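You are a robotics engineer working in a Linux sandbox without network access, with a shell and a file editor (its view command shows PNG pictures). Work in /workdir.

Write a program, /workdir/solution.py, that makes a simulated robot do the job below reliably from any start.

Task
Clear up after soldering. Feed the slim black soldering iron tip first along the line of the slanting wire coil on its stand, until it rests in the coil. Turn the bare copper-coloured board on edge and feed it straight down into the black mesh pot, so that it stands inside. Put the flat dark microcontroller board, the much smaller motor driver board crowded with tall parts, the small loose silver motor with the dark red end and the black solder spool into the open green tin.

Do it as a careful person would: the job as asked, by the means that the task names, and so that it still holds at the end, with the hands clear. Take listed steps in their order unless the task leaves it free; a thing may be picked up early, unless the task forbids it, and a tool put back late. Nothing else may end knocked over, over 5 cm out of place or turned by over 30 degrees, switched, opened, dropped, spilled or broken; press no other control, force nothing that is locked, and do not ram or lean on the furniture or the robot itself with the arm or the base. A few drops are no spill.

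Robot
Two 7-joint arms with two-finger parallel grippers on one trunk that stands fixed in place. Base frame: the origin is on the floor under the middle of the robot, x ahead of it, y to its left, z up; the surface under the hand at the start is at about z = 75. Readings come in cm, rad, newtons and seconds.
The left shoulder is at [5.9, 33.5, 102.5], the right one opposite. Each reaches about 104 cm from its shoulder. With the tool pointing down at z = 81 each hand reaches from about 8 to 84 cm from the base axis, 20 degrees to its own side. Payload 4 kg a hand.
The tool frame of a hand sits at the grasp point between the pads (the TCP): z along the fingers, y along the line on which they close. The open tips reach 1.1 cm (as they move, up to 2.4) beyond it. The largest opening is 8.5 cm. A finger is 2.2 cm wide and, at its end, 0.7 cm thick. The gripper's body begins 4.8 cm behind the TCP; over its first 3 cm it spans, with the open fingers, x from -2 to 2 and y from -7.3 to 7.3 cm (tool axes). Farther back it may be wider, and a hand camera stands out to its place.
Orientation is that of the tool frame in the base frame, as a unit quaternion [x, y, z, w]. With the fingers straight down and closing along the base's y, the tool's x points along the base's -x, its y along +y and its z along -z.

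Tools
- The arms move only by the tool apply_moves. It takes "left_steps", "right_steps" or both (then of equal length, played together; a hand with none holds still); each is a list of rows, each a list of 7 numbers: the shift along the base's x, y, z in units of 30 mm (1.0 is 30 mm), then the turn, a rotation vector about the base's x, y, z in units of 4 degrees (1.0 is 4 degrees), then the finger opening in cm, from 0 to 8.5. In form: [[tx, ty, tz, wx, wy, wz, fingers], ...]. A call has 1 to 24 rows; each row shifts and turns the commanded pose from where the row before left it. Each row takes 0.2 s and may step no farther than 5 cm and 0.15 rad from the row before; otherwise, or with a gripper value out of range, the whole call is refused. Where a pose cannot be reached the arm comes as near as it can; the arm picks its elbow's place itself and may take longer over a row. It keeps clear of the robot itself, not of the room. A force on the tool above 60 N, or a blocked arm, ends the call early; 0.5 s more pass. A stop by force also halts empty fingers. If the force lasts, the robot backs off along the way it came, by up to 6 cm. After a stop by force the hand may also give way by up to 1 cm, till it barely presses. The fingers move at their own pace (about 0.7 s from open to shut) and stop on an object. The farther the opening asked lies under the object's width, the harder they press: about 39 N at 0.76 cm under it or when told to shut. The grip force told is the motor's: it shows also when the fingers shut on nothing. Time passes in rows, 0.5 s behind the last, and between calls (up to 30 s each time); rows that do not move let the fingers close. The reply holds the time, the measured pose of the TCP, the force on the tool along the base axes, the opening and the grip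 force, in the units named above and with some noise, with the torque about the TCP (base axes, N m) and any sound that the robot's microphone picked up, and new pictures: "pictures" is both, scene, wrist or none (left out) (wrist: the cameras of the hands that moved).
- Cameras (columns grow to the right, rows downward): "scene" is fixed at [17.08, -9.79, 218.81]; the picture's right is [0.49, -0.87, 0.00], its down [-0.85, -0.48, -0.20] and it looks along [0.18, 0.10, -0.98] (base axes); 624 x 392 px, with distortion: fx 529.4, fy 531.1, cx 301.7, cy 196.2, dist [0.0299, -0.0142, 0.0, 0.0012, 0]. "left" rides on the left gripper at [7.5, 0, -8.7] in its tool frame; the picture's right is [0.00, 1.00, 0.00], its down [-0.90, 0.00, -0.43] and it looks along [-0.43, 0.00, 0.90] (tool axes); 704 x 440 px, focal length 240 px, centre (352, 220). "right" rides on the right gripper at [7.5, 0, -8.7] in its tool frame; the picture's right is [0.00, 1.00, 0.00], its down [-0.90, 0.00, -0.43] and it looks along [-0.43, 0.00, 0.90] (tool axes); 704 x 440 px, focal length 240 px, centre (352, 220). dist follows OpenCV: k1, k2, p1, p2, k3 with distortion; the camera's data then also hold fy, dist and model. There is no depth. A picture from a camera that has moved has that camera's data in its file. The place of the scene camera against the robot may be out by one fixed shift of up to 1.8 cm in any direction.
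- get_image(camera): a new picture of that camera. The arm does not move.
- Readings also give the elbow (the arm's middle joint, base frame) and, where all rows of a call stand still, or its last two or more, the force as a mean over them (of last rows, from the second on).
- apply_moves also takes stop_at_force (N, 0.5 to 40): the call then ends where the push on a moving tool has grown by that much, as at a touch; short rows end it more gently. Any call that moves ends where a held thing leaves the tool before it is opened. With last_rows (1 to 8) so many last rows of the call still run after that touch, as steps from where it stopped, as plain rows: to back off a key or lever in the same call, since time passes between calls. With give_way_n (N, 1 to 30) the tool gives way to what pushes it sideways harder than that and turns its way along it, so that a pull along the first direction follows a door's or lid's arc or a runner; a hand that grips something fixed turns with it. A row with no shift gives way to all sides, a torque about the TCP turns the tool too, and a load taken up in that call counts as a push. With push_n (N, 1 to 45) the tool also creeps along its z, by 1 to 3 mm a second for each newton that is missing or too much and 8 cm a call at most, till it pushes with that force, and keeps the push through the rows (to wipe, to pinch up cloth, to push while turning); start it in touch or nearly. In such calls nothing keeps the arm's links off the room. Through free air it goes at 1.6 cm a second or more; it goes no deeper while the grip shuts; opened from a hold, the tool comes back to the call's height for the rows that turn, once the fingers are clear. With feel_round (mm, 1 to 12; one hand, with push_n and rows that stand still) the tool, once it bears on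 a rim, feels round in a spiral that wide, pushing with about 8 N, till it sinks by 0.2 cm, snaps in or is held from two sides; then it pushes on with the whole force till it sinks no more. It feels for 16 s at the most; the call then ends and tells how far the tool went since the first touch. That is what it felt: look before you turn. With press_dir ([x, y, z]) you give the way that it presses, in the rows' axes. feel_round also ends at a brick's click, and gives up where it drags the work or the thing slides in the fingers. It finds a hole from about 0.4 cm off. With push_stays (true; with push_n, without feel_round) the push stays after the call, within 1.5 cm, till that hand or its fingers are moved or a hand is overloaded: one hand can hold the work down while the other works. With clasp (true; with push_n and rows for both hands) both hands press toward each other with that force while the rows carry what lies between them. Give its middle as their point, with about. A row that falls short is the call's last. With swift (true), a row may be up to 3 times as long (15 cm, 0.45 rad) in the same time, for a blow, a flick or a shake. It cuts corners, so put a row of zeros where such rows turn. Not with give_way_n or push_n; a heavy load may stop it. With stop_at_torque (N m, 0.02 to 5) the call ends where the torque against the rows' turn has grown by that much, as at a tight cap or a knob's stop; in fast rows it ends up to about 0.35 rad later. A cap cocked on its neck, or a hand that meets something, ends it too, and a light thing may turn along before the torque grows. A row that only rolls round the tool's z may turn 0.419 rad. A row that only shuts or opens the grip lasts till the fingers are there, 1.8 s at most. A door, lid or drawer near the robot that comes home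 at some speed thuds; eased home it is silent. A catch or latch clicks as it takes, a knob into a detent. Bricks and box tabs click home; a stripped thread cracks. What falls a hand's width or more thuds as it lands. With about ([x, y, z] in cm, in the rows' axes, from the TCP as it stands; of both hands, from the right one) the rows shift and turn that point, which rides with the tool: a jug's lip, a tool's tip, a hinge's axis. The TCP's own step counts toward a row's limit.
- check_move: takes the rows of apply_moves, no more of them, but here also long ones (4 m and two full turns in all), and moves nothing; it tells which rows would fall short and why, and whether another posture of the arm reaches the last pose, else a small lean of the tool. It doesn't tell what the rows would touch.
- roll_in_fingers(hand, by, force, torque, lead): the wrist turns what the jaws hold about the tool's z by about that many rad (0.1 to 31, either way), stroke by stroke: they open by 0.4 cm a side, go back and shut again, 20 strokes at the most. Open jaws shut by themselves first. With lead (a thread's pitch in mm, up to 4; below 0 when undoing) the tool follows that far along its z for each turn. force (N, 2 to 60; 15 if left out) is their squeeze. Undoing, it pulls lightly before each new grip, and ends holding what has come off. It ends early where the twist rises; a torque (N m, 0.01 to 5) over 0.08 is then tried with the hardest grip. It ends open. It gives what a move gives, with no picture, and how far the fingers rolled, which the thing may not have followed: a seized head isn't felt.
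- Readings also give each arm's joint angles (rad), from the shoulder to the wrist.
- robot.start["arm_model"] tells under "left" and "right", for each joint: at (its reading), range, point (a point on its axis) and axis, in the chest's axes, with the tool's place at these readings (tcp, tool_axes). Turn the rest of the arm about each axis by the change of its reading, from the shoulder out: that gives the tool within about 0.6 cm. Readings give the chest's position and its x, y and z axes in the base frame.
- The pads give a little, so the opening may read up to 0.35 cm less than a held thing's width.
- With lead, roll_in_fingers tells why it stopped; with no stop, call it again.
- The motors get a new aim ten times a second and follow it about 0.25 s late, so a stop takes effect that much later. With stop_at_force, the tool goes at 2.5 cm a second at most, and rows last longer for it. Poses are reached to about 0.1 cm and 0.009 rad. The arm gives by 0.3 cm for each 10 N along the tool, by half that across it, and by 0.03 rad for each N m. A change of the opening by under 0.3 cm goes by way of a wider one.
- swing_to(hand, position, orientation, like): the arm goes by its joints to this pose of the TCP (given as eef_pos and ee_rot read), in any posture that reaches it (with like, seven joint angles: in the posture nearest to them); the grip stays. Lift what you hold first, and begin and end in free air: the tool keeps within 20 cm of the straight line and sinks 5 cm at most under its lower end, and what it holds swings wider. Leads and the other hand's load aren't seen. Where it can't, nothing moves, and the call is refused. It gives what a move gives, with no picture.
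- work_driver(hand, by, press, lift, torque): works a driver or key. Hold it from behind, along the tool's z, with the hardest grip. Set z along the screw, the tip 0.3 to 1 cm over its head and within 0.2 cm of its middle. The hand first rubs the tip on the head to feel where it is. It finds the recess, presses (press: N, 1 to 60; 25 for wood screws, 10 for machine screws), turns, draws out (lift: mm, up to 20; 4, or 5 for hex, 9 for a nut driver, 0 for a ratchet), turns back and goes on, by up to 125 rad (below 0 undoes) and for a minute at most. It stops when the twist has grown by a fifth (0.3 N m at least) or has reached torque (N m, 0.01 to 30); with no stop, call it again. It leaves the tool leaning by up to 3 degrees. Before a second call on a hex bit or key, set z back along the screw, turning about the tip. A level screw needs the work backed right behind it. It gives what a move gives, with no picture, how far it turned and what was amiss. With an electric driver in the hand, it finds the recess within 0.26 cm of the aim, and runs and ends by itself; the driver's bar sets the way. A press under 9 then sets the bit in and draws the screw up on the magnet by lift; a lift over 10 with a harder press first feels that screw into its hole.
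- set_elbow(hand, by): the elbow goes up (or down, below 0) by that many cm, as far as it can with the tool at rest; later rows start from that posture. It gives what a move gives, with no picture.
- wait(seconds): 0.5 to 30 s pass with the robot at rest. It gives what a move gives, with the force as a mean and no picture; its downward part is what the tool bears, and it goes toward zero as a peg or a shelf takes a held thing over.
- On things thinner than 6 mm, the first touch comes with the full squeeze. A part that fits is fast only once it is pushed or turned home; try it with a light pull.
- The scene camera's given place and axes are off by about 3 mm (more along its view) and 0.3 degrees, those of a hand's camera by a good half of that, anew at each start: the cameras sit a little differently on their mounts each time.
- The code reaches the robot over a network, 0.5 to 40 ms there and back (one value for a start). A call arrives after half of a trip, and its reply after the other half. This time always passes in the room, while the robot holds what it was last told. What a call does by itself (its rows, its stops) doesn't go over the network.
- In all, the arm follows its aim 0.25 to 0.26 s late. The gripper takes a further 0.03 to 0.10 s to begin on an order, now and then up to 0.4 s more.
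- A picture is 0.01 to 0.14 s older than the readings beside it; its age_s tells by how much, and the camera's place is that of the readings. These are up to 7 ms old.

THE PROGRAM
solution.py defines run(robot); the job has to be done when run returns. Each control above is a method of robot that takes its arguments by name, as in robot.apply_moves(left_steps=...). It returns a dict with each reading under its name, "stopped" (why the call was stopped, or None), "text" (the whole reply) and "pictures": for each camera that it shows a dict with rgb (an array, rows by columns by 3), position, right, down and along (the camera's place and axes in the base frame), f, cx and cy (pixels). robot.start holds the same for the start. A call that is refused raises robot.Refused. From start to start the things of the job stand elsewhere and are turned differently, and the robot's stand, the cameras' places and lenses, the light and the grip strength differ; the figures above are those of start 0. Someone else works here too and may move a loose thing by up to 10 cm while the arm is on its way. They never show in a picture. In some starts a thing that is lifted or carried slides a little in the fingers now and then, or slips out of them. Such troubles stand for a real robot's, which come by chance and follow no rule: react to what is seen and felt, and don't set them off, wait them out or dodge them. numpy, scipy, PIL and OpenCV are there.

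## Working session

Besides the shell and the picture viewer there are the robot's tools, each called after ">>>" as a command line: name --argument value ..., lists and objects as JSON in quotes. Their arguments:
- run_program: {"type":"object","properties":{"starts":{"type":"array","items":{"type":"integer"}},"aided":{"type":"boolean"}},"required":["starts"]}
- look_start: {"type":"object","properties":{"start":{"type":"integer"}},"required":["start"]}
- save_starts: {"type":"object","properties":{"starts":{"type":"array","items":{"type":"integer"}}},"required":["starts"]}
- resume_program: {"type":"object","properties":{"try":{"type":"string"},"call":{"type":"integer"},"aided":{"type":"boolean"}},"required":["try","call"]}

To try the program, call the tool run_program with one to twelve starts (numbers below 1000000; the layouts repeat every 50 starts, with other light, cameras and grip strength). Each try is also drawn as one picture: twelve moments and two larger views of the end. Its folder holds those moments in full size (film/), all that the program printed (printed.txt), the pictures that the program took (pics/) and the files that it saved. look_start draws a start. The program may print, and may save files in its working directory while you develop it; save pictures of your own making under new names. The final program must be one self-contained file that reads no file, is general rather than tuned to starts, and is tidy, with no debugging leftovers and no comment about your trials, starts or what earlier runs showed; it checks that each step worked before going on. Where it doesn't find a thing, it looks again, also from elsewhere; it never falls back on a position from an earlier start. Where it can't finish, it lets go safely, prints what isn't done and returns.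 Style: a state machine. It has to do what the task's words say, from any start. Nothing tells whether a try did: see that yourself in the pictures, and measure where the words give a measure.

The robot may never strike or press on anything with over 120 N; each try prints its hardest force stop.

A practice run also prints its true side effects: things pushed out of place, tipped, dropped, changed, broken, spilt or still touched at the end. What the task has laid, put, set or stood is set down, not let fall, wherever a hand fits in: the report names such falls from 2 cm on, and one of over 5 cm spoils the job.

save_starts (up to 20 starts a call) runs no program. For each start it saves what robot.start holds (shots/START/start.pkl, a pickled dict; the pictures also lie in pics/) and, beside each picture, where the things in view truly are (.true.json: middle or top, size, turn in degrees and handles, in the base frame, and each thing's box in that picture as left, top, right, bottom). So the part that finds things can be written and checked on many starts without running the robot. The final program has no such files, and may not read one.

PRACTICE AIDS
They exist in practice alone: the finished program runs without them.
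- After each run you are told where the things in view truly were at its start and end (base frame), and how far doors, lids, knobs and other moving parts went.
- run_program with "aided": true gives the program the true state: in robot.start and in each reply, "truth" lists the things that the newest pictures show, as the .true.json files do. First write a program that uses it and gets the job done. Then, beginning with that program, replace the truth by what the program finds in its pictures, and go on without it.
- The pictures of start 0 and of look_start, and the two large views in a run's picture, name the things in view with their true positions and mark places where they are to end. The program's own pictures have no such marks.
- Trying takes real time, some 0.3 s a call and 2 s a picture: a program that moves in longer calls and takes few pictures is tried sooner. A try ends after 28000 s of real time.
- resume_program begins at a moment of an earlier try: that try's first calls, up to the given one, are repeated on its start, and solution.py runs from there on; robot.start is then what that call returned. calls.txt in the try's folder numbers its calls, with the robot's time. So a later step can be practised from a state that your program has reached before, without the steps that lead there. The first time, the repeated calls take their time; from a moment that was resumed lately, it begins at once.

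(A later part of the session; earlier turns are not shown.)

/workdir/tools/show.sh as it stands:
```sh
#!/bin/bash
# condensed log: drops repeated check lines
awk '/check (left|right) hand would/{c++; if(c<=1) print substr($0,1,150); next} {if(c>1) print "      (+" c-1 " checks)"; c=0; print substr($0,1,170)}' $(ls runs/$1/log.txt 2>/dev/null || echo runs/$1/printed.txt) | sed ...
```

>>> run_program --starts '[129,130,132,139,150,151,152,153,154,156]' --aided true

```text
start 129: the program ran to its end; ended at 822 s after 651 calls; force stops 0; side effects: dc motor on the floor; picture: runs/044_start129/film.png
truly, at the start (base frame, cm): cordless soldering iron middle [48.8, -8.8, 75.6], turned -90.0 degrees; iron stand coil top [67.0, -6.0, 76.2], turned -90.0 degrees; copper perfboard middle [56.8, -19.8, 75.1], turned 127.0 degrees; pen pot top [70.1, -54.7, 75.4], turned -175.0 degrees; microcontroller board middle [55.1, 10.9, 75.7], turned -176.0 degrees; battery tin top [54.6, 27.5, 75.4], turned 49.0 degrees; motor driver board middle [64.9, -1.2, 76.4], turned -91.0 degrees; small brushed motor middle [52.6, 53.2, 76.2], turned -125.0 degrees; solder spool middle [73.5, 23.9, 76.7], turned 160.0 degrees; battery tin middle [54.6, 27.5, 77.5], turned 49.0 degrees; anticlockwise propeller middle [73.9, 58.5, 98.0], turned -90.0 degrees; front left motor middle [73.9, 58.5, 94.8], turned to 0.0 degrees (shut 0.0, open 360.0); earphone splitter middle [76.6, 32.4, 75.3], turned 165.0 degrees; iron power switch middle [45.8, -8.0, 75.3], slid to 0.0 (shut 0.0, open 0.6); transmitter power switch middle [84.6, 13.9, 81.0], slid to 0.0 (shut 0.0, open 0.8); broken propeller middle [86.3, 31.0, 75.3], turned 121.0 degrees
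truly, at the end (base frame, cm): cordless soldering iron middle [66.9, -8.8, 81.1], turned 17.0 degrees; iron stand coil top [66.9, -5.1, 76.2], turned -90.0 degrees; copper perfboard middle [70.2, -56.4, 78.7], turned -180.0 degrees; microcontroller board middle [51.9, 24.9, 76.1], turned -41.0 degrees; battery tin top [54.6, 27.5, 75.4], turned 49.0 degrees; motor driver board middle [58.8, 25.8, 76.8], turned 51.0 degrees; solder spool middle [57.7, 31.2, 77.1], turned -157.0 degrees; two pin plug middle [90.5, 45.3, 75.7], turned 162.0 degrees; bag of resistors middle [88.6, 53.4, 75.2], turned -90.0 degrees; black wire offcut middle [83.9, 55.9, 75.2]; adapter lead middle [92.6, 48.5, 75.7]; paper tape roll middle [93.6, 39.1, 76.0], turned -90.0 degrees; yellow adapter plug middle [96.4, 50.8, 75.8], turned -76.0 degrees; earbud cord middle [88.9, 33.6, 75.3]; quadcopter middle [96.6, 56.1, 88.4], turned 174.0 degrees; earbud cord middle [88.7, 32.9, 75.2]
truly, parts that move: front left motor turns from 0 (shut) to 360 (open) degrees: 0 at the start, 0 to 0 on the way, 0 at the end; iron power switch slides from 0 (shut) to 6 (open) mm: 0 at the start, 0 to 0 on the way, 0 at the end; transmitter power switch slides from 0 (shut) to 8 (open) mm: 0 at the start, 0 to 0 on the way, 0 at the end; yaw trim slider slides from -8 (shut) to 8 (open) mm: -0 at the start, -0 to -0 on the way, -0 at the end; roll trim slider slides from -8 (shut) to 8 (open) mm: -0 at the start, -0 to -0 on the way, -0 at the end; pitch stick turns from 0 (shut) to 24 (open) degrees: 0 at the start, 0 to 0 on the way, 0 at the end; kitchen scale tare button slides from 0 (shut) to 2 (open) mm: -0 at the start, -0 to -0 on the way, -0 at the end; sprung minus contact slides from 0 (shut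) to 5 (open) mm: -0 at the start, -0 to -0 on the way, -0 at the end
 in send
    self.readings.update(self.robot.apply_moves(**{f'{self.side}_steps': rows}, **options))
                         ~~~~~~~~~~~~~~~~~~~~~~^^^^^^^^^^^^^^^^^^^^^^^^^^^^^^^^^^^^^^^^^^^
  File "solution.py", line 2276, in apply_moves
    s.n+=1; rep=s.note(s.r.apply_moves(**k)); h='left' if 'left_steps' in k else 'right'
                ~~~~~~^^^^^^^^^^^^^^^^^^^^^^
  File "solution.py", line 2259, in note
    if s.n>LIMIT+(RESUME[0] if RESUME else 0): raise RuntimeError('call limit')
                                               ^^^^^^^^^^^^^^^^^^^^^^^^^^^^^^^^
RuntimeError: call limit

setbacks {'driver': 1, 'motor': 8} done 5 cpu 129

start 130: the program ran to its end; ended at 491 s after 323 calls; force stops 0; side effects: none; picture: runs/044_start130/film.png
truly, at the start (base frame, cm): cordless soldering iron middle [43.8, -3.8, 75.6], turned -90.0 degrees; iron stand coil top [62.0, -1.0, 76.2], turned -90.0 degrees; copper perfboard middle [51.1, 1.6, 75.1], turned 170.0 degrees; pen pot top [51.8, -14.7, 75.4], turned 155.0 degrees; microcontroller board middle [48.0, 10.0, 75.7], turned -90.0 degrees; battery tin top [46.4, 21.6, 75.4], turned -6.0 degrees; motor driver board middle [65.6, 6.0, 76.4], turned -89.0 degrees; small brushed motor middle [46.1, 34.9, 76.2], turned 136.0 degrees; solder spool middle [55.7, 57.3, 76.7], turned -132.0 degrees; pen pot middle [51.8, -14.7, 79.9], turned 155.0 degrees; battery tin middle [46.4, 21.6, 77.5], turned -6.0 degrees; iron stand middle [62.0, -3.0, 78.2], turned -90.0 degrees; anticlockwise propeller middle [68.9, 63.5, 98.0], turned -90.0 degrees; data cable middle [72.6, -11.2, 75.3]
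truly, at the end (base frame, cm): cordless soldering iron middle [62.0, -3.9, 81.1], turned 17.0 degrees; iron stand coil top [62.0, -0.1, 76.2], turned -90.0 degrees; copper perfboard middle [52.0, -16.4, 78.7], turned -180.0 degrees; pen pot top [51.8, -14.7, 75.4], turned 155.0 degrees; microcontroller board middle [49.7, 22.3, 76.1], turned 39.0 degrees; battery tin top [46.4, 21.6, 75.4], turned -6.0 degrees; motor driver board middle [44.4, 17.8, 76.8], turned 174.0 degrees; small brushed motor middle [44.9, 25.8, 76.5], turned 174.0 degrees; solder spool middle [41.6, 22.2, 77.1], turned 97.0 degrees; battery tin middle [46.4, 21.6, 77.5], turned -6.0 degrees; anticlockwise propeller middle [68.9, 63.5, 98.0], turned -90.0 degrees; pen pot middle [51.8, -14.7, 79.9], turned 155.0 degrees
truly, parts that move: pitch stick turns from 0 (shut) to 24 (open) degrees: 0 at the start, 0 to 0 on the way, 0 at the end; front left motor turns from 0 (shut) to 360 (open) degrees: 0 at the start, 0 to 0 on the way, 0 at the end; transmitter power switch slides from 0 (shut) to 8 (open) mm: 0 at the start, 0 to 0 on the way, 0 at the end; yaw trim slider slides from -8 (shut) to 8 (open) mm: -0 at the start, -0 to -0 on the way, -0 at the end; roll trim slider slides from -8 (shut) to 8 (open) mm: -0 at the start, -0 to -0 on the way, -0 at the end; roll gimbal turns from 0 (shut) to 24 (open) degrees: -0 at the start, -0 to -0 on the way, -0 at the end; kitchen scale tare button slides from 0 (shut) to 2 (open) mm: -0 at the start, -0 to -0 on the way, -0 at the end; sprung minus contact slides from 0 (shut) to 5 (open) mm: -0 at the start, -0 to -0 on the way, -0 at the end
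setbacks {} done 6 cpu 91

start 132: the program ran to its end; ended at 589 s after 395 calls; force stops 0; side effects: none; picture: runs/044_start132/film.png
truly, at the start (base frame, cm): cordless soldering iron middle [38.8, -3.8, 75.6], turned -90.0 degrees; iron stand coil top [57.0, -1.0, 76.2], turned -90.0 degrees; copper perfboard middle [38.6, -35.7, 75.1], turned -93.0 degrees; pen pot top [52.4, -31.1, 75.4], turned 79.0 degrees; microcontroller board middle [50.9, -12.1, 75.7], turned 133.0 degrees; battery tin top [45.4, 34.3, 75.4], turned 140.0 degrees; motor driver board middle [44.4, 8.4, 76.4], turned 27.0 degrees; small brushed motor middle [37.7, 20.4, 76.2], turned -71.0 degrees; solder spool middle [52.2, 52.1, 76.7], turned -98.0 degrees; battery tin middle [45.4, 34.3, 77.5], turned 140.0 degrees; pen pot middle [52.4, -31.1, 79.9], turned 79.0 degrees; iron stand middle [57.0, -3.0, 78.2], turned -90.0 degrees; clockwise propeller middle [84.1, 38.4, 98.0], turned -90.0 degrees; anticlockwise propeller middle [63.9, 63.5, 98.0], turned -90.0 degrees; front left motor middle [63.9, 63.5, 94.8], turned to 0.0 degrees (shut 0.0, open 360.0); round data plug middle [74.2, 13.2, 77.1], turned -14.0 degrees
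truly, at the end (base frame, cm): cordless soldering iron middle [56.9, -4.1, 81.1], turned 16.0 degrees; iron stand coil top [56.9, -0.4, 76.2], turned -90.0 degrees; copper perfboard middle [52.5, -32.9, 78.6], turned -179.0 degrees; pen pot top [52.4, -31.1, 75.4], turned 79.0 degrees; microcontroller board middle [48.4, 31.7, 76.1], turned -130.0 degrees; battery tin top [45.4, 34.3, 75.4], turned 140.0 degrees; motor driver board middle [46.3, 39.1, 76.8], turned 138.0 degrees; small brushed motor middle [41.8, 31.7, 76.5], turned -39.0 degrees; solder spool middle [41.7, 37.5, 77.1], turned -55.0 degrees; battery tin middle [45.4, 34.3, 77.5], turned 140.0 degrees; pen pot middle [52.4, -31.1, 79.9], turned 79.0 degrees; earphone splitter middle [66.6, 37.4, 75.3], turned 165.0 degrees; bench brush middle [70.0, -41.0, 76.4], turned -80.0 degrees
truly, parts that move: front left motor turns from 0 (shut) to 360 (open) degrees: 0 at the start, 0 to 0 on the way, 0 at the end; pitch stick turns from 0 (shut) to 24 (open) degrees: 0 at the start, 0 to 0 on the way, 0 at the end; roll gimbal turns from 0 (shut) to 24 (open) degrees: -0 at the start, -0 to -0 on the way, -0 at the end; transmitter power switch slides from 0 (shut) to 8 (open) mm: 0 at the start, 0 to 0 on the way, 0 at the end; front right motor turns from 0 (shut) to 360 (open) degrees: -0 at the start, -0 to -0 on the way, -0 at the end; yaw trim slider slides from -8 (shut) to 8 (open) mm: -0 at the start, -0 to -0 on the way, -0 at the end; throttle stick turns from -24 (shut) to 24 (open) degrees: -24 at the start, -24 to -24 on the way, -24 at the end; sprung minus contact slides from 0 (shut) to 5 (open) mm: -0 at the start, -0 to -0 on the way, -0 at the end
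setbacks {'board': 3} done 6 cpu 98

start 139: the program ran to its end; ended at 517 s after 368 calls; force stops 0; side effects: none; picture: runs/044_start139/film.png
truly, at the start (base frame, cm): cordless soldering iron middle [48.8, -8.8, 75.6], turned -90.0 degrees; iron stand coil top [67.0, -6.0, 76.2], turned -90.0 degrees; copper perfboard middle [53.3, -27.3, 75.1], turned -156.0 degrees; pen pot top [68.2, -49.5, 75.4], turned -2.0 degrees; microcontroller board middle [48.7, 3.0, 75.7], turned -67.0 degrees; battery tin top [60.0, 22.0, 75.4], turned -90.0 degrees; motor driver board middle [47.7, 14.1, 76.4], turned 128.0 degrees; small brushed motor middle [59.0, 38.6, 76.2], turned 49.0 degrees; solder spool middle [57.0, 46.8, 76.7], turned 150.0 degrees; iron stand middle [67.0, -8.0, 78.2], turned -90.0 degrees; battery tin middle [60.0, 22.0, 77.5], turned -90.0 degrees; data cable middle [77.6, -16.2, 75.3]; pen pot middle [68.2, -49.5, 79.9], turned -2.0 degrees; usb plug middle [82.3, -11.2, 75.4], turned 17.0 degrees; anticlockwise propeller middle [73.9, 58.5, 98.0], turned -90.0 degrees; front left motor middle [73.9, 58.5, 94.8], turned to 0.0 degrees (shut 0.0, open 360.0)
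truly, at the end (base frame, cm): cordless soldering iron middle [67.0, -9.0, 81.1], turned 17.0 degrees; iron stand coil top [67.0, -5.2, 76.2], turned -90.0 degrees; copper perfboard middle [68.2, -51.3, 78.6], turned 180.0 degrees; microcontroller board middle [60.4, 18.2, 76.1], turned -180.0 degrees; battery tin top [60.0, 22.0, 75.4], turned -90.0 degrees; motor driver board middle [56.3, 24.6, 76.8], turned 89.0 degrees; small brushed motor middle [64.0, 23.7, 76.5], turned 90.0 degrees; solder spool middle [60.2, 27.1, 77.1], turned -18.0 degrees; anticlockwise propeller middle [73.9, 58.5, 98.0], turned -90.0 degrees; front left motor middle [73.9, 58.5, 94.8], turned to 0.0 degrees (shut 0.0, open 360.0); pen pot middle [68.2, -49.5, 79.9], turned -2.0 degrees; battery tin middle [60.0, 22.0, 77.5], turned -90.0 degrees
truly, parts that move: front left motor turns from 0 (shut) to 360 (open) degrees: 0 at the start, 0 to 0 on the way, 0 at the end; transmitter power switch slides from 0 (shut) to 8 (open) mm: 0 at the start, 0 to 0 on the way, 0 at the end; roll trim slider slides from -8 (shut) to 8 (open) mm: -0 at the start, -0 to -0 on the way, -0 at the end; pitch stick turns from 0 (shut) to 24 (open) degrees: 0 at the start, 0 to 0 on the way, 0 at the end; kitchen scale tare button slides from 0 (shut) to 2 (open) mm: -0 at the start, -0 to -0 on the way, -0 at the end; sprung minus contact slides from 0 (shut) to 5 (open) mm: -0 at the start, -0 to -0 on the way, -0 at the end; roll gimbal turns from 0 (shut) to 24 (open) degrees: -0 at the start, -0 to -0 on the way, -0 at the end; iron power switch slides from 0 (shut) to 6 (open) mm: 0 at the start, 0 to 0 on the way, 0 at the end
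setbacks {'board': 1} done 6 cpu 95

start 150: the program ran to its end; ended at 500 s after 342 calls; force stops 0; side effects: none; picture: runs/044_start150/film.png
truly, at the start (base frame, cm): cordless soldering iron middle [38.8, -8.8, 75.6], turned -90.0 degrees; iron stand coil top [57.0, -6.0, 76.2], turned -90.0 degrees; copper perfboard middle [50.0, -6.9, 75.1], turned -171.0 degrees; pen pot top [56.5, -43.3, 75.4], turned 31.0 degrees; microcontroller board middle [40.2, -16.8, 75.7], turned 108.0 degrees; battery tin top [50.0, 22.0, 75.4], turned -90.0 degrees; motor driver board middle [65.6, 15.9, 76.4], turned 176.0 degrees; small brushed motor middle [38.8, 19.0, 76.2], turned 21.0 degrees; solder spool middle [37.3, 36.8, 76.7], turned 97.0 degrees; iron stand middle [57.0, -8.0, 78.2], turned -90.0 degrees; data cable middle [67.6, -16.2, 75.3]; battery tin middle [50.0, 22.0, 77.5], turned -90.0 degrees; pen pot middle [56.5, -43.3, 79.9], turned 31.0 degrees; usb plug middle [72.3, -11.2, 75.4], turned 17.0 degrees; bench brush middle [70.0, -46.0, 76.4], turned -80.0 degrees; battery pack middle [85.0, -24.5, 76.4], turned -26.0 degrees
truly, at the end (base frame, cm): cordless soldering iron middle [56.9, -9.1, 81.1], turned 17.0 degrees; iron stand coil top [56.9, -5.3, 76.2], turned -90.0 degrees; copper perfboard middle [56.5, -45.0, 78.6], turned -180.0 degrees; pen pot top [56.5, -43.3, 75.4], turned 31.0 degrees; microcontroller board middle [50.0, 18.3, 76.1], turned 0.0 degrees; battery tin top [50.0, 22.0, 75.4], turned -90.0 degrees; motor driver board middle [46.5, 23.7, 76.8], turned 180.0 degrees; small brushed motor middle [53.5, 24.0, 76.5], turned -7.0 degrees; solder spool middle [50.0, 27.0, 77.1], turned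 14.0 degrees; anticlockwise propeller middle [63.9, 58.5, 98.0], turned -90.0 degrees; front left motor middle [63.9, 58.5, 94.8], turned to 0.0 degrees (shut 0.0, open 360.0); pen pot middle [56.5, -43.3, 79.9], turned 31.0 degrees; battery tin middle [50.0, 22.0, 77.5], turned -90.0 degrees; iron power switch middle [56.1, -11.1, 83.3], slid to 0.0 (shut 0.0, open 0.6); bench brush middle [70.0, -46.0, 76.4], turned -80.0 degrees
truly, parts that move: front left motor turns from 0 (shut) to 360 (open) degrees: 0 at the start, 0 to 0 on the way, 0 at the end; front right motor turns from 0 (shut) to 360 (open) degrees: -0 at the start, -0 to -0 on the way, -0 at the end; transmitter power switch slides from 0 (shut) to 8 (open) mm: 0 at the start, 0 to 0 on the way, 0 at the end; pitch stick turns from 0 (shut) to 24 (open) degrees: 0 at the start, 0 to 0 on the way, 0 at the end; roll gimbal turns from 0 (shut) to 24 (open) degrees: -0 at the start, -0 to -0 on the way, -0 at the end; right channel knob turns from 0 (shut) to 270 (open) degrees: 0 at the start, 0 to 0 on the way, 0 at the end; sprung minus contact slides from 0 (shut) to 5 (open) mm: -0 at the start, -0 to -0 on the way, -0 at the end; kitchen scale tare button slides from 0 (shut) to 2 (open) mm: -0 at the start, -0 to -0 on the way, -0 at the end
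setbacks {'controller': 1} done 6 cpu 101

start 151: the program ran to its end; ended at 458 s after 314 calls; force stops 0; side effects: none; picture: runs/044_start151/film.png
truly, at the start (base frame, cm): cordless soldering iron middle [48.8, -8.8, 75.6], turned -90.0 degrees; iron stand coil top [67.0, -6.0, 76.2], turned -90.0 degrees; copper perfboard middle [55.6, -17.6, 75.1], turned 149.0 degrees; pen pot top [56.5, -51.2, 75.4], turned 82.0 degrees; microcontroller board middle [47.9, 20.7, 75.7], turned 171.0 degrees; battery tin top [64.9, 14.1, 75.4], turned 86.0 degrees; motor driver board middle [63.2, 1.5, 76.4], turned 173.0 degrees; small brushed motor middle [54.8, 35.1, 76.2], turned -60.0 degrees; solder spool middle [48.2, 28.9, 76.7], turned 39.0 degrees; battery tin middle [64.9, 14.1, 77.5], turned 86.0 degrees; earphone splitter middle [76.6, 32.4, 75.3], turned 165.0 degrees; iron stand middle [67.0, -8.0, 78.2], turned -90.0 degrees; round data plug middle [84.2, 8.2, 77.1], turned -14.0 degrees
truly, at the end (base frame, cm): cordless soldering iron middle [67.0, -8.9, 81.1], turned 16.0 degrees; iron stand coil top [67.0, -5.1, 76.2], turned -90.0 degrees; copper perfboard middle [56.5, -53.0, 78.6], turned -179.0 degrees; pen pot top [56.5, -51.2, 75.4], turned 82.0 degrees; microcontroller board middle [64.4, 9.9, 76.1], turned 177.0 degrees; battery tin top [64.9, 14.1, 75.4], turned 86.0 degrees; motor driver board middle [69.4, 15.5, 76.8], turned -93.0 degrees; small brushed motor middle [61.2, 16.3, 76.5], turned -94.0 degrees; solder spool middle [65.1, 19.2, 77.1], turned -51.0 degrees; pen pot middle [56.5, -51.2, 79.9], turned 82.0 degrees; anticlockwise propeller middle [73.9, 58.5, 98.0], turned -90.0 degrees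; front left motor middle [73.9, 58.5, 94.8], turned to 0.0 degrees (shut 0.0, open 360.0)
truly, parts that move: front left motor turns from 0 (shut) to 360 (open) degrees: 0 at the start, 0 to 0 on the way, 0 at the end; transmitter power switch slides from 0 (shut) to 8 (open) mm: 0 at the start, 0 to 0 on the way, 0 at the end; roll trim slider slides from -8 (shut) to 8 (open) mm: -0 at the start, -0 to -0 on the way, -0 at the end; pitch stick turns from 0 (shut) to 24 (open) degrees: 0 at the start, 0 to 0 on the way, 0 at the end; kitchen scale tare button slides from 0 (shut) to 2 (open) mm: -0 at the start, -0 to -0 on the way, -0 at the end; sprung minus contact slides from 0 (shut) to 5 (open) mm: -0 at the start, -0 to -0 on the way, -0 at the end; iron power switch slides from 0 (shut) to 6 (open) mm: 0 at the start, 0 to 0 on the way, 0 at the end; roll gimbal turns from 0 (shut) to 24 (open) degrees: -0 at the start, -0 to -0 on the way, -0 at the end
setbacks {} done 6 cpu 89

start 152: the program ran to its end; ended at 591 s after 379 calls; force stops 0; side effects: none; picture: runs/044_start152/film.png
truly, at the start (base frame, cm): cordless soldering iron middle [38.8, -8.8, 75.6], turned -90.0 degrees; iron stand coil top [57.0, -6.0, 76.2], turned -90.0 degrees; copper perfboard middle [52.7, -24.1, 75.1], turned -108.0 degrees; pen pot top [39.1, -47.6, 75.4], turned 168.0 degrees; microcontroller board middle [46.4, -0.7, 75.7], turned -123.0 degrees; battery tin top [46.8, 22.3, 75.4], turned 130.0 degrees; motor driver board middle [56.8, 3.8, 76.4], turned 168.0 degrees; small brushed motor middle [40.3, 49.3, 76.2], turned -19.0 degrees; solder spool middle [53.5, 52.3, 76.7], turned -167.0 degrees; battery tin middle [46.8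, 22.3, 77.5], turned 130.0 degrees; iron stand middle [57.0, -8.0, 78.2], turned -90.0 degrees; data cable middle [67.6, -16.2, 75.3]; earphone splitter middle [66.6, 32.4, 75.3], turned 165.0 degrees; anticlockwise propeller middle [63.9, 58.5, 98.0], turned -90.0 degrees; usb plug middle [72.3, -11.2, 75.4], turned 17.0 degrees; pen pot middle [39.1, -47.6, 79.9], turned 168.0 degrees
truly, at the end (base frame, cm): cordless soldering iron middle [56.9, -9.0, 81.1], turned 18.0 degrees; iron stand coil top [56.9, -5.2, 76.2], turned -90.0 degrees; copper perfboard middle [39.1, -49.2, 78.6], turned -178.0 degrees; pen pot top [39.1, -47.6, 75.4], turned 168.0 degrees; microcontroller board middle [49.4, 19.1, 76.1], turned -140.0 degrees; battery tin top [46.8, 22.3, 75.4], turned 130.0 degrees; motor driver board middle [43.3, 21.5, 76.8], turned 100.0 degrees; small brushed motor middle [46.3, 16.0, 76.5], turned -48.0 degrees; solder spool middle [45.2, 26.5, 77.1], turned -33.0 degrees; pen pot middle [39.1, -47.6, 79.9], turned 168.0 degrees; battery tin middle [46.8, 22.3, 77.5], turned 130.0 degrees; iron power switch middle [56.1, -11.0, 83.2], slid to 0.0 (shut 0.0, open 0.6); bench brush middle [70.0, -46.0, 76.4], turned -80.0 degrees
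truly, parts that move: front left motor turns from 0 (shut) to 360 (open) degrees: 0 at the start, 0 to 0 on the way, 0 at the end; transmitter power switch slides from 0 (shut) to 8 (open) mm: 0 at the start, 0 to 0 on the way, 0 at the end; pitch stick turns from 0 (shut) to 24 (open) degrees: 0 at the start, 0 to 0 on the way, 0 at the end; front right motor turns from 0 (shut) to 360 (open) degrees: -0 at the start, -0 to -0 on the way, -0 at the end; roll gimbal turns from 0 (shut) to 24 (open) degrees: -0 at the start, -0 to -0 on the way, -0 at the end; right channel knob turns from 0 (shut) to 270 (open) degrees: 0 at the start, 0 to 0 on the way, 0 at the end; sprung minus contact slides from 0 (shut) to 5 (open) mm: -0 at the start, -0 to -0 on the way, -0 at the end; kitchen scale tare button slides from 0 (shut) to 2 (open) mm: -0 at the start, -0 to -0 on the way, -0 at the end
setbacks {'controller': 2} done 6 cpu 126

start 153: the program ran to its end; ended at 513 s after 367 calls; force stops 0; side effects: none; picture: runs/044_start153/film.png
truly, at the start (base frame, cm): cordless soldering iron middle [43.8, -3.8, 75.6], turned -90.0 degrees; iron stand coil top [62.0, -1.0, 76.2], turned -90.0 degrees; copper perfboard middle [60.7, -15.5, 75.1], turned -28.0 degrees; pen pot top [57.4, -51.8, 75.4], turned -91.0 degrees; microcontroller board middle [50.9, 10.8, 75.7], turned -136.0 degrees; battery tin top [50.4, 26.8, 75.4], turned -22.0 degrees; motor driver board middle [69.1, 20.5, 76.4], turned -76.0 degrees; small brushed motor middle [44.5, 53.4, 76.2], turned 104.0 degrees; solder spool middle [42.4, 46.3, 76.7], turned -88.0 degrees; battery tin middle [50.4, 26.8, 77.5], turned -22.0 degrees; iron stand middle [62.0, -3.0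, 78.2], turned -90.0 degrees; anticlockwise propeller middle [68.9, 63.5, 98.0], turned -90.0 degrees; front left motor middle [68.9, 63.5, 94.8], turned to 0.0 degrees (shut 0.0, open 360.0); data cable middle [72.6, -11.2, 75.3]; clockwise propeller middle [89.1, 38.4, 98.0], turned -90.0 degrees; front right motor middle [89.1, 38.4, 94.8], turned to -0.0 degrees (shut 0.0, open 360.0)
truly, at the end (base frame, cm): cordless soldering iron middle [61.9, -4.0, 81.1], turned 17.0 degrees; iron stand coil top [61.9, -0.2, 76.2], turned -90.0 degrees; copper perfboard middle [57.6, -53.4, 78.6], turned -180.0 degrees; pen pot top [57.4, -51.8, 75.4], turned -91.0 degrees; microcontroller board middle [54.2, 25.6, 76.1], turned -110.0 degrees; battery tin top [50.4, 26.8, 75.4], turned -22.0 degrees; motor driver board middle [46.9, 23.8, 76.8], turned -39.0 degrees; small brushed motor middle [50.9, 31.0, 76.5], turned 158.0 degrees; solder spool middle [45.4, 28.8, 77.1], turned -126.0 degrees; pen pot middle [57.4, -51.8, 79.9], turned -91.0 degrees; battery tin middle [50.4, 26.8, 77.5], turned -22.0 degrees; anticlockwise propeller middle [68.9, 63.5, 98.0], turned -90.0 degrees; front left motor middle [68.9, 63.5, 94.8], turned to 0.0 degrees (shut 0.0, open 360.0)
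truly, parts that move: front left motor turns from 0 (shut) to 360 (open) degrees: 0 at the start, 0 to 0 on the way, 0 at the end; front right motor turns from 0 (shut) to 360 (open) degrees: -0 at the start, -0 to -0 on the way, -0 at the end; transmitter power switch slides from 0 (shut) to 8 (open) mm: 0 at the start, 0 to 0 on the way, 0 at the end; roll trim slider slides from -8 (shut) to 8 (open) mm: -0 at the start, -0 to -0 on the way, -0 at the end; pitch stick turns from 0 (shut) to 24 (open) degrees: 0 at the start, 0 to 0 on the way, 0 at the end; kitchen scale tare button slides from 0 (shut) to 2 (open) mm: -0 at the start, -0 to -0 on the way, -0 at the end; sprung minus contact slides from 0 (shut) to 5 (open) mm: -0 at the start, -0 to -0 on the way, -0 at the end; roll gimbal turns from 0 (shut) to 24 (open) degrees: -0 at the start, -0 to -0 on the way, -0 at the end
setbacks {'board': 1} done 6 cpu 92

start 154: the program ran to its end; ended at 597 s after 410 calls; force stops 0; side effects: none; picture: runs/044_start154/film.png
truly, at the start (base frame, cm): cordless soldering iron middle [38.8, -8.8, 75.6], turned -90.0 degrees; iron stand coil top [57.0, -6.0, 76.2], turned -90.0 degrees; copper perfboard middle [49.1, -18.2, 75.1], turned 101.0 degrees; pen pot top [47.5, -36.3, 75.4], turned 94.0 degrees; microcontroller board middle [39.3, 0.5, 75.7], turned 88.0 degrees; battery tin top [50.1, 19.6, 75.4], turned 89.0 degrees; motor driver board middle [67.5, 20.0, 76.4], turned -64.0 degrees; small brushed motor middle [51.9, 33.3, 76.2], turned 112.0 degrees; solder spool middle [47.9, 45.2, 76.7], turned -61.0 degrees; battery tin middle [50.1, 19.6, 77.5], turned 89.0 degrees; iron stand middle [57.0, -8.0, 78.2], turned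 -90.0 degrees; earphone splitter middle [66.6, 32.4, 75.3], turned 165.0 degrees; pen pot middle [47.5, -36.3, 79.9], turned 94.0 degrees; anticlockwise propeller middle [63.9, 58.5, 98.0], turned -90.0 degrees; data cable middle [67.6, -16.2, 75.3]; front left motor middle [63.9, 58.5, 94.8], turned to 0.0 degrees (shut 0.0, open 360.0)
truly, at the end (base frame, cm): cordless soldering iron middle [57.2, -9.1, 81.1], turned 18.0 degrees; iron stand coil top [57.2, -5.4, 76.2], turned -90.0 degrees; copper perfboard middle [47.7, -38.0, 78.7], turned 0.0 degrees; pen pot top [47.5, -36.3, 75.4], turned 94.0 degrees; microcontroller board middle [50.1, 15.7, 76.1], turned -1.0 degrees; battery tin top [50.1, 19.6, 75.4], turned 89.0 degrees; motor driver board middle [47.1, 20.9, 76.8], turned -23.0 degrees; small brushed motor middle [53.6, 21.1, 76.5], turned 89.0 degrees; solder spool middle [50.3, 24.7, 77.1], turned -72.0 degrees; pen pot middle [47.5, -36.3, 79.9], turned 94.0 degrees; anticlockwise propeller middle [63.9, 58.5, 98.0], turned -90.0 degrees; front left motor middle [63.9, 58.5, 94.8], turned to 0.0 degrees (shut 0.0, open 360.0); battery tin middle [50.1, 19.6, 77.5], turned 89.0 degrees; iron power switch middle [56.4, -11.2, 83.2], slid to 0.0 (shut 0.0, open 0.6); bench brush middle [70.0, -46.0, 76.4], turned -80.0 degrees
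truly, parts that move: front left motor turns from 0 (shut) to 360 (open) degrees: 0 at the start, 0 to 0 on the way, 0 at the end; pitch stick turns from 0 (shut) to 24 (open) degrees: 0 at the start, 0 to 0 on the way, 0 at the end; transmitter power switch slides from 0 (shut) to 8 (open) mm: 0 at the start, 0 to 0 on the way, 0 at the end; front right motor turns from 0 (shut) to 360 (open) degrees: -0 at the start, -0 to -0 on the way, -0 at the end; roll gimbal turns from 0 (shut) to 24 (open) degrees: -0 at the start, -0 to -0 on the way, -0 at the end; sprung minus contact slides from 0 (shut) to 5 (open) mm: -0 at the start, -0 to -0 on the way, -0 at the end; kitchen scale tare button slides from 0 (shut) to 2 (open) mm: -0 at the start, -0 to -0 on the way, -0 at the end; roll trim slider slides from -8 (shut) to 8 (open) mm: -0 at the start, -0 to -0 on the way, -0 at the end
setbacks {'board': 3, 'controller': 1} done 6 cpu 107

start 156: the program ran to its end; ended at 490 s after 320 calls; force stops 0; side effects: none; picture: runs/044_start156/film.png
truly, at the start (base frame, cm): cordless soldering iron middle [43.8, -3.8, 75.6], turned -90.0 degrees; iron stand coil top [62.0, -1.0, 76.2], turned -90.0 degrees; copper perfboard middle [43.7, -22.3, 75.1], turned 108.0 degrees; pen pot top [55.3, -32.0, 75.4], turned 54.0 degrees; microcontroller board middle [62.9, 26.9, 75.7], turned 109.0 degrees; battery tin top [48.4, 41.6, 75.4], turned 6.0 degrees; motor driver board middle [43.4, 1.6, 76.4], turned -25.0 degrees; small brushed motor middle [44.6, 30.0, 76.2], turned -69.0 degrees; solder spool middle [47.4, 56.1, 76.7], turned 34.0 degrees; battery tin middle [48.4, 41.6, 77.5], turned 6.0 degrees; iron stand middle [62.0,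 -3.0, 78.2], turned -90.0 degrees; pen pot middle [55.3, -32.0, 79.9], turned 54.0 degrees; anticlockwise propeller middle [68.9, 63.5, 98.0], turned -90.0 degrees; front left motor middle [68.9, 63.5, 94.8], turned to 0.0 degrees (shut 0.0, open 360.0)
truly, at the end (base frame, cm): cordless soldering iron middle [62.0, -3.9, 81.1], turned 17.0 degrees; iron stand coil top [62.0, -0.1, 76.2], turned -90.0 degrees; copper perfboard middle [55.3, -33.7, 78.6], turned 1.0 degrees; pen pot top [55.3, -32.0, 75.4], turned 54.0 degrees; microcontroller board middle [44.8, 41.2, 76.1], turned 97.0 degrees; battery tin top [48.4, 41.6, 75.4], turned 6.0 degrees; motor driver board middle [49.8, 45.4, 76.8], turned 106.0 degrees; small brushed motor middle [50.5, 38.3, 76.5], turned 6.0 degrees; solder spool middle [53.4, 42.3, 77.1], turned -19.0 degrees; battery tin middle [48.4, 41.6, 77.5], turned 6.0 degrees; pen pot middle [55.3, -32.0, 79.9], turned 54.0 degrees; anticlockwise propeller middle [68.9, 63.5, 98.0], turned -90.0 degrees
truly, parts that move: front left motor turns from 0 (shut) to 360 (open) degrees: 0 at the start, 0 to 0 on the way, 0 at the end; pitch stick turns from 0 (shut) to 24 (open) degrees: 0 at the start, 0 to 0 on the way, 0 at the end; transmitter power switch slides from 0 (shut) to 8 (open) mm: 0 at the start, 0 to 0 on the way, 0 at the end; yaw trim slider slides from -8 (shut) to 8 (open) mm: -0 at the start, -0 to -0 on the way, -0 at the end; roll trim slider slides from -8 (shut) to 8 (open) mm: -0 at the start, -0 to -0 on the way, -0 at the end; roll gimbal turns from 0 (shut) to 24 (open) degrees: -0 at the start, -0 to -0 on the way, -0 at the end; kitchen scale tare button slides from 0 (shut) to 2 (open) mm: -0 at the start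, -0 to -0 on the way, -0 at the end; sprung minus contact slides from 0 (shut) to 5 (open) mm: -0 at the start, -0 to -0 on the way, -0 at the end
setbacks {} done 6 cpu 87
```

```bash
cd /workdir && cp prog.py dev/prog_044.py && tools/show.sh 044_start129 | cut -c1-160 | grep -n "take_part motor" | head -2; tools/show.sh 044_start129 | cut -c1-160 | awk '/take_part motor/{f=1} f' | head -60
```

```text
120:[343] take_part motor/motor t=502.3 cpu=98
162:[636] take_part motor/motor t=803.2 cpu=126
[343] take_part motor/motor t=502.3 cpu=98
   [346] spot r2.5 v1 motor#7 0.73 seen 0.97 [52.54 53.18 75.  ] -124 err [-0.06 -0.02] 1.3
   [349] spot r2.5 v1 motor#7 0.62 seen 0.96 [52.5  53.23 75.  ] -124 err [-0.1   0.03] 1.0
   [356] fingers left 1.10 w2.31 g33.0 F[0.1, -0.6, -0.1] p[52.29 52.98 77.98] z[ 0.09  0.15 -0.99] az-34
   [357] HELD motor off [-1.01 -2.33  4.46] 0 w 1.68 z 79.0
   [358] HELD motor off [  8.11 -24.05  78.68] 0 w 0.0 z 79.0
   [358] 521.7 left stopped in row 3 (left hand): the held thing left the tool;  p[51.86, 52.35, 81.97] F[0.2, -0.3, -0.5] w0.0
   SOUND 0.0], [0.0, 0.0, 1.0]] heard: thud, thud stopped in row 3 (left hand): the held thing left
motor: the motor left the fingers
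[358] recover motor/motor t=521.7 cpu=100
   TRUTH small brushed motor [79.2, 79.0, 6.7] -> [78.9, 80.8, 1.1] -165.0 158
   SOUND 0.0], [0.0, 0.0, 1.0]] heard: thud
[359] find_lost motor/motor t=523.6 cpu=100
   [442] spot r3 v2 motor#7 0.38 seen 0.98 [86.98 51.83 75.  ] -77 err [  8.08 -28.97] 87.9
   [449] spot r3 v2 motor#7 0.20 seen 0.98 [83.71 67.66 75.  ] 41 err [  4.81 -13.14] -154.0
motor: the motor is not to be found
[449] recover motor/motor t=604.5 cpu=108
   [462] Q left [-1.8 -0.7 -1.8  1.2 -0.7  1.4 -0.1] [51.01, 0.6, 105.66]
   [468] Q left [-2.2 -0.4 -1.8  1.6 -0.6  1.2  0.5] [50.9, 32.29, 105.71]
   [470] Q left [-2.6 -0.4 -1.8  1.6 -0.6  1.3  0.8] [50.82, 43.63, 105.61]
   [480] Q left [-2.1 -0.6 -1.8  1.4 -0.7  1.2  0.2] [60.22, 16.2, 108.1]
   [486] SWING clock: 641.8
left_eef_pos: [47.01, 5.14, 114.01]
left_ee_rot: [1.0, 0.0, 0.001, -0.002]
left_contact [0.539, 0.461, -0.112, 0.962, 0.054, 1.723, -0.632]
   [529] spot r3 v2 motor#7 0.37 seen 0.98 [87.06 51.85 75.  ] -76 err [  8.16 -28.95] 88.7
   [536] spot r3 v2 motor#7 0.21 seen 0.98 [85.09 66.81 75.  ] 62 err [  6.19 -13.99] -133.3
   [542] spot r3 v2 motor#7 0.20 seen 0.98 [83.69 67.51 75.  ] 41 err [  4.79 -13.29] -154.2
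motor: the motor is not to be found
[542] recover motor/motor t=699.4 cpu=117
   [590] Q right [-1.8 -0.8 -1.8  1.2 -0.7  1.5 -0.1] [50.81, -0.58, 105.91]
   [596] Q right [-2.2 -0.4 -1.7  1.6 -0.6  1.2  0.6] [50.76, -32.47, 105.6]
   [600] Q right [-2.9 -0.5 -1.9  1.5 -0.7  1.3  1. ] [50.85, -52.98, 105.7]
   [604] Q right [-2.6 -0.5 -1.9  1.4 -0.7  1.2  0.7] [60.31, -38.17, 108.15]
   [608] Q right [-2.1 -0.7 -1.8  1.3 -0.7  1.2  0.2] [60.3, -16.0, 108.18]
   [614] SWING clock: 771.1
left_eef_pos: [40.27, 42.05, 106.0]
left_ee_rot: [1.0, -0.002, 0.0, -0.001]
left_contac [0.529, 0.461, -0.134, 0.962, 0.059, 1.719, -0.635]
   [622] spot r3 v2 motor#7 0.39 seen 0.98 [86.94 51.56 75.  ] -78 err [  8.04 -29.24] 86.9
   [629] spot r3 v2 motor#7 0.23 seen 0.98 [85.13 67.71 75.  ] 33 err [  6.23 -13.09] -162.0
   [636] spot r3 v2 motor#7 0.42 seen 0.98 [86.7  51.61 75.  ] -76 err [  7.8  -29.19] 89.4
[636] take_part motor/motor t=803.2 cpu=126
   [639] spot r2.5 v1 motor#7 0.46 seen 0.97 [86.91 51.38 75.  ] -78 err [  8.01 -29.42] 86.8
   [642] spot r2.5 v1 motor#7 0.50 seen 0.97 [87.07 51.46 75.  ] -77 err [  8.17 -29.34] 88.2
   [649] fingers left 1.10 w1.12 g0.0 F[0.1, -0.2, 0.4] p[85.92 50.26 78.48] z[ 0.43  0.45 -0.78] az19
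   [650] fingers left 4.20 w4.21 g0.2 F[-0.1, 0.3, 0.0] p[85.92 50.26 78.48] z[ 0.43  0.45 -0.78] az19
motor: the fingers missed the motor
[650] recover motor/motor t=819.9 cpu=128
Traceback (most recent call last):
  File "solution.py", line 2332, in run
    else: job.run()
          ~~~~~~~^^
  File "solution.py", line 1553, in run
    state = state()
  File "solution.py", line 2300, in g
    spy.snaps[spy.n]=(n,snapshot(self)); spy.state=n; print(f'[{spy.n}] {n} {self.step}/{self.subject} t={spy.last["clock"]} cpu={time.process_time()-spy.t0:.0f
                                                                                                                                                                
  File "solution.py", line 2183, in recover
    self.withdraw(hand, 6)
```

```bash
cd /workdir && cat tools/setb.sh; for s in 132 139 150 152 153 154; do echo == $s; grep -E -B4 "^(iron|board|controller|driver|motor|spool|survey):" runs/044_start$s/log.txt | grep -v "^--" | cut -c1-150; done | head -90
```

```text
#!/bin/bash
# setbacks and oddities of a batch
for d in runs/$1_*; do echo "== $d"; grep -B${2:-4} -A1 -E "^(controller|spool|driver|motor|iron|board|survey):" $d/log.txt | grep -v "check " | cut -c1-140 | sed -e 's/stopped in row [0-9]* ([a-z]* hand): the force on the tool change[d ]*/STOP /'; grep -E "WRIST|lean|covered" $d/log.txt | cut -c1-60 | tr '\n' ';' | tr -s ' '; echo; done
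== 132
   TRUTH copper perfboard [40.1, -30.0, 75.1] -> [43.1, -35.8, 75.1] -90.0 0
   [179] 261.8 left stopped in row 9 (left hand): the force on the tool changed  p[40.4, -29.94, 77.19] F[0.4, 0.4, 0.5] w5.7
   [181] fingers left 3.70 w3.73 g0.6 F[-1.1, 1.2, 7.1] p[ 40.43 -30.    77.52] z[ 0.34 -0.   -0.94] az-0
   [182] fingers left 5.70 w5.66 g0.1 F[0.4, 0.3, 0.9] p[ 40.41 -29.98  77.52] z[ 0.34 -0.   -0.94] az-0
board: the fingers missed the board
[183] take_board board/board t=267.4 cpu=63
   [187] spot r2.5 v1 board#1 0.19 seen 0.91 [ 42.25 -33.18  75.  ] 117 err [-0.85  2.82] 25.8
   [187] spot r14 v1 board#1 0.98 seen 0.84 [ 43.14 -35.92  75.  ] 91 err [0.04 0.08] 0.4
   [195] spot r2.5 v2 board#1 0.98 seen 0.99 [ 43.14 -35.93  75.  ] 92 err [0.04 0.07] 0.7
board: no clear way for the left hand
[195] recover board/board t=288.6 cpu=65
   [208] spot r2.5 v3 board#1 0.98 seen 0.99 [ 43.05 -35.95  75.  ] 91 err [-0.05  0.05] 0.5
board: no grasp has room
== 139
   TRUTH copper perfboard [53.3, -27.3, 75.1] -> [57.4, -30.1, 75.1] -151.0 0
   [157] spot r2.5 v1 board#1 0.99 seen 0.95 [ 56.5  -29.44  75.  ] 28 err [-0.9   0.66] -0.7
   TRUTH copper perfboard [57.4, -30.1, 75.1] -> [60.5, -32.2, 75.1] -151.0 0
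   [164] spot r2.5 v2 board#1 0.99 seen 0.98 [ 60.51 -32.22  75.  ] 29 err [ 0.01 -0.02] 0.1
board: no clear way for the left hand
== 150
   [213] HELD controller off [ 0.02 -0.04 -0.07] 0.9 w 5.59 z 78.9
[213] place_part controller/controller t=310.2 cpu=68
   [215] HELD controller off [-0.38  2.85  3.95] -0.3 w 0.0 z 79.0
   [215] 317.3 left stopped in row 17 (left hand): the held thing left the tool; p[49.01, -4.71, 81.12] F[1.0, 0.9, -0.6] w0.0
controller: the controller left the fingers
== 152
   [192] spot r2.5 v1 controller#5 0.65 seen 0.96 [46.24 -0.63 75.  ] -121 err [-0.16  0.07] 1.6
   [200] fingers left 4.30 w5.55 g42.1 F[-0.1, -0.7, 3.0] p[46.4  -0.84 77.21] z[-0.    0.01 -1.  ] az-31
   [201] HELD controller off [ 0.18 -0.24  3.91] -0.1 w 0.02 z 78.9
   [201] 294.7 left stopped in row 6 (left hand): the held thing left the tool;  p[46.43, -0.86, 81.12] F[0.6, -0.2, 0.3] w0.02
controller: the controller left the fingers
   [230] HELD controller off [ 0.13 -0.04  0.05] 1.0 w 5.52 z 79.0
[230] place_part controller/controller t=328.5 cpu=70
   [232] HELD controller off [2.62 5.71 7.35] -0.4 w 0.0 z 82.4
   [232] 332.8 left stopped in row 9 (left hand): the held thing left the tool;  p[52.03, 10.43, 84.62] F[0.2, 0.3, -0.7] w0.0
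controller: the controller left the fingers
== 153
   [169] fingers right 3.70 w4.97 g30.0 F[-1.1, -0.3, 5.7] p[ 57.   -11.09  77.35] z[ 0.18  0.28 -0.94] az57
   [170] HELD board off [ 0.04 -0.03  0.03] -0.1 w 4.97 z 78.8
   [172] HELD board off [-1.12  2.09  3.61] -3.4 w 0.0 z 78.8
   [172] 238.0 right stopped in row 9 (right hand): the held thing left the tool; p[56.43, -11.23, 81.16] F[0.3, -0.7, -0.9] w0.0
board: the board left the fingers
== 154
   [156] HELD board off [-0.08 -0.05  0.02] -0.2 w 4.96 z 78.7
[156] hand_over board/board t=228.0 cpu=62
   [158] HELD board off [-3.71 -0.71  4.28] -25.7 w 3.73 z 80.7
   [159] 236.0 left stopped in row 3 (left hand): the held thing left the tool;  p[48.29, -11.25, 82.96] F[-0.4, -0.2, 0.1] w0.0
board: the board left the fingers
   [192] HELD board off [ 0.01 -0.03  0.05] -0.2 w 4.92 z 78.7
[192] hand_over board/board t=278.9 cpu=65
   [196] HELD board off [-5.18  1.16  3.89] -39.8 w 3.7 z 81.5
   [197] 288.4 right stopped in row 2 (left hand): the held thing left the tool;  p[48.01, -16.82, 87.53] F[-0.7, -0.1, 0.5] w2.05
board: the right arm fell short
[197] recover board/board t=288.4 cpu=67
   [202] HELD board off [-0.93 -0.8   3.96] -0.2 w 0.0 z 79.1
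board: the board left the fingers
   [287] HELD controller off [0.13 0.03 0.08] -0.2 w 5.59 z 79.1
[287] place_part controller/controller t=417.8 cpu=74
   [289] HELD controller off [0.66 2.28 4.06] -0.2 w 0.0 z 79.1
   [289] 423.7 left stopped in row 20 (left hand): the held thing left the tool; p[51.16, 4.64, 81.16] F[-0.3, 1.5, -0.1] w0.0
controller: the controller left the fingers
```

```bash
cd /workdir && cat tools/slips.py | cut -c1-240; sed -n 350,360p runs/044_start129/calls.txt | cut -c1-200; ls runs/044_start129 runs/044_start129/film
```

```text
import glob,re,collections,sys
picks=collections.Counter(); outs=collections.Counter(); miss=collections.Counter()
for d in sorted(glob.glob('runs/03[0-9]_start*')+glob.glob('runs/0[4-9]*_start*')):
    try: L=open(d+'/log.txt').read().split('\n')
    except: continue
    st='';o='';last=None
    for l in L:
        m=re.match(r'\[(\d+)\] (\w+) (\w+)/(\w+)',l)
        if m: st,sub=m[2],m[4]
        m=re.match(r'\s+\[(\d+)\] fingers (\w+) (\S+) w(\S+) g(\S+)',l)
        if m and float(m[5])>8 and float(m[4])>0.08:
            k=sub+('/faces' if float(m[4])<0.3 else ''); picks[k]+=1; last=k; o+=f' {k[:3] if "/" not in k else "fac"}'
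        if 'left the fingers' in l and last: outs[last]+=1; o+='!'+st[:6]
        if 'missed' in l: miss[sub]+=1; o+=' miss-'+sub[:3]
        if 'turned in' in l: o+='~'
    if '!' in o or 'miss' in o: print(d[5:],o)
print(picks,outs,miss,sep='\n')
350 509.6 s apply_moves
351 510.5 s apply_moves
352 511.5 s apply_moves
353 513.8 s apply_moves
354 514.8 s apply_moves
355 517.1 s apply_moves
356 518.6 s apply_moves
357 520.6 s apply_moves
358 521.7 s apply_moves
359 523.6 s apply_moves
360 523.7 s check_move
runs/044_start129:
calls.txt
clutter.pkl
film
film.png
log.txt
log00.pkl
log01.pkl
log02.pkl
log03.pkl
log04.pkl
log05.pkl
log06.pkl
log07.pkl
pics
printed.txt
qs.pkl
snaps.pkl
solution.py

runs/044_start129/film:
00_0s.png
01_25s.png
02_63s.png
03_112s.png
04_145s.png
05_205s.png
06_261s.png
07_360s.png
08_448s.png
09_552s.png
10_757s.png
11_822s.png
```

```bash
cd /workdir && for d in runs/0[34]*; do [ -f $d/log.txt ] && echo "$d $(grep -E 'left the fingers|turned in the fingers' $d/log.txt | sed -e 's/.*: the //' -e 's/ left the fingers//' | tr '\n' ' ')"; done | awk 'NF>1' | cut -c6-150
```

```text
035_start63 board controller spool 
036_start67 board 
037_start69 board driver 
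038_start81 board board spool 
038_start83 board 
038_start85 board 
038_start89 iron 
039_start103 board board 
039_start105 board driver 
039_start106 board 
039_start107 board 
040_start112 board driver 
040_start114 board board 
040_start117 board board 
042_start124 board 
042_start125 board board board 
042_start126 board board controller 
043_start127 iron controller spool 
043_start131 board board 
043_start133 board board board board 
043_start136 motor 
043_start137 board controller spool spool motor 
044_start129 driver motor 
044_start150 controller 
044_start152 controller controller 
044_start153 board 
044_start154 board board controller 
```

```bash
cd /workdir && for d in runs/0[34]*; do [ -f $d/log.txt ] && grep -E -B4 -A5 "(motor|spool|iron|driver): the (motor|spool|iron|driver) left" $d/log.txt | grep -E "HELD|TRUTH|held thing|left the" | sed -e "s/stopped in row \([0-9]*\).*tool;/r\1/" -e "s#^#${d:5} #" | cut -c1-140; done | head -80
```

```text
035_start63    [260] HELD spool off [-17.49  12.63  78.13] 0 w 3.18 z 82.8
035_start63    [260] 383.9 left r12 p[49.63, 37.88, 85.22] F[0.3, -0.7, 0.2] w3.18
035_start63    SOUND , [0.0, -0.0001, 1.0]] heard: thud stopped in row 12 (left hand): the held thing left the 
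035_start63 spool: the spool left the fingers
035_start63    TRUTH solder spool [28.3, 38.6, 6.3] -> [19.7, 19.7, 1.7] -30.0 0
037_start69    [342] HELD driver off [-1.02  0.39  4.57] 0.0 w 1.04 z 79.7
037_start69    [342] 493.8 left r9  p[58.84, -12.64, 82.6] F[0.1, 0.7, 0.1] w1.04
037_start69 driver: the driver left the fingers
038_start81    [358] HELD spool off [-1.21 -0.19  6.14] -0.0 w 3.07 z 81.3
038_start81    [358] 506.4 left r10 p[56.0, 49.11, 83.88] F[0.0, -0.3, -0.6] w3.07
038_start81 spool: the spool left the fingers
038_start89    [122] HELD iron off [ 1.1  -0.39  3.25] -13.3 w 1.19 z 87.2
038_start89    [123] HELD iron off [ 2.74 -0.18 13.61] 34.5 w 0.0 z 87.2
038_start89    [123] 165.6 left r4  p[61.76, -12.02, 89.7] F[0.6, 0.5, -0.6] w0.0
038_start89 iron: the iron left the fingers
039_start105    [457] HELD driver off [ 0.2  -0.01 -0.01] -0.0 w 4.23 z 79.0
039_start105    [459] HELD driver off [ 0.94 -0.36  3.86] -0.2 w 3.05 z 78.9
039_start105    [459] 540.6 left r5  p[55.42, 2.78, 81.46] F[0.0, -0.1, -0.5] w3.05
039_start105 driver: the driver left the fingers
040_start112    [320] HELD driver off [0.03 0.04 0.02] 0.0 w 4.25 z 79.0
040_start112    [322] HELD driver off [-0.42  0.14  0.72] 8.8 w 3.05 z 79.8
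040_start112    [322] 456.6 left r6  p[57.39, 7.88, 82.23] F[0.3, -0.2, -0.1] w3.05
040_start112 driver: the driver left the fingers
043_start127    [122] HELD iron off [-0.64 -0.06  3.96] 0.0 w 0.0 z 79.0
043_start127    [122] 191.9 left r6  p[42.45, -8.81, 81.6] F[0.7, 0.4, -1.4] w0.0
043_start127 iron: the iron left the fingers
043_start127    [325] HELD spool off [-0.12  0.01  0.03] 0.0 w 4.34 z 78.9
043_start127    [327] HELD spool off [ -3.86 -10.01   7.25] -0.1 w 0.02 z 82.2
043_start127    [327] 572.8 left r11 p[56.75, 27.44, 84.79] F[-0.3, 0.0, 0.2] w0.02
043_start127 spool: the spool left the fingers
043_start136    [318] HELD motor off [ 0.49 -0.64  4.  ] 21.8 w 0.0 z 78.9
043_start136    [318] 563.6 left r6  p[52.22, 42.76, 81.92] F[0.5, -0.6, 0.2] w0.0
043_start136 motor: the motor left the fingers
043_start137    [325] HELD spool off [-0.64  0.4   3.97] -0.4 w 0.0 z 79.0
043_start137    [325] 549.8 left r6  p[47.97, 42.85, 81.55] F[0.0, -0.8, -0.3] w0.0
043_start137 spool: the spool left the fingers
043_start137    [354] HELD spool off [-0.01 -0.04 -0.02] -0.0 w 4.34 z 78.9
043_start137    [356] HELD spool off [-2.56 -0.35  4.02] -0.1 w 0.0 z 79.0
043_start137    [356] 597.9 left r16 p[57.87, 34.1, 81.37] F[-0.2, -0.1, 0.3] w0.0
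043_start137 spool: the spool left the fingers
043_start137    [442] HELD motor off [-0.82 -0.34  3.98] 21.9 w 0.02 z 78.4
043_start137    [442] 745.3 left r8  p[61.34, 45.82, 81.68] F[0.0, 0.6, 0.1] w0.02
043_start137 motor: the motor left the fingers
044_start129    [303] HELD driver off [0.24 2.06 4.  ] -0.3 w 0.0 z 78.9
044_start129    [303] 449.0 left r5  p[65.51, 8.32, 81.59] F[-0.6, -0.3, -0.4] w0.0
044_start129    [304] HELD driver off [0.28 1.81 3.98] -0.3 w 0.0 z 78.9
044_start129 driver: the driver left the fingers
044_start129    [357] HELD motor off [-1.01 -2.33  4.46] 0 w 1.68 z 79.0
044_start129    [358] HELD motor off [  8.11 -24.05  78.68] 0 w 0.0 z 79.0
044_start129    [358] 521.7 left r3  p[51.86, 52.35, 81.97] F[0.2, -0.3, -0.5] w0.0
044_start129    SOUND 0.0], [0.0, 0.0, 1.0]] heard: thud, thud stopped in row 3 (left hand): the held thing left
044_start129 motor: the motor left the fingers
044_start129    TRUTH small brushed motor [79.2, 79.0, 6.7] -> [78.9, 80.8, 1.1] -165.0 158
```

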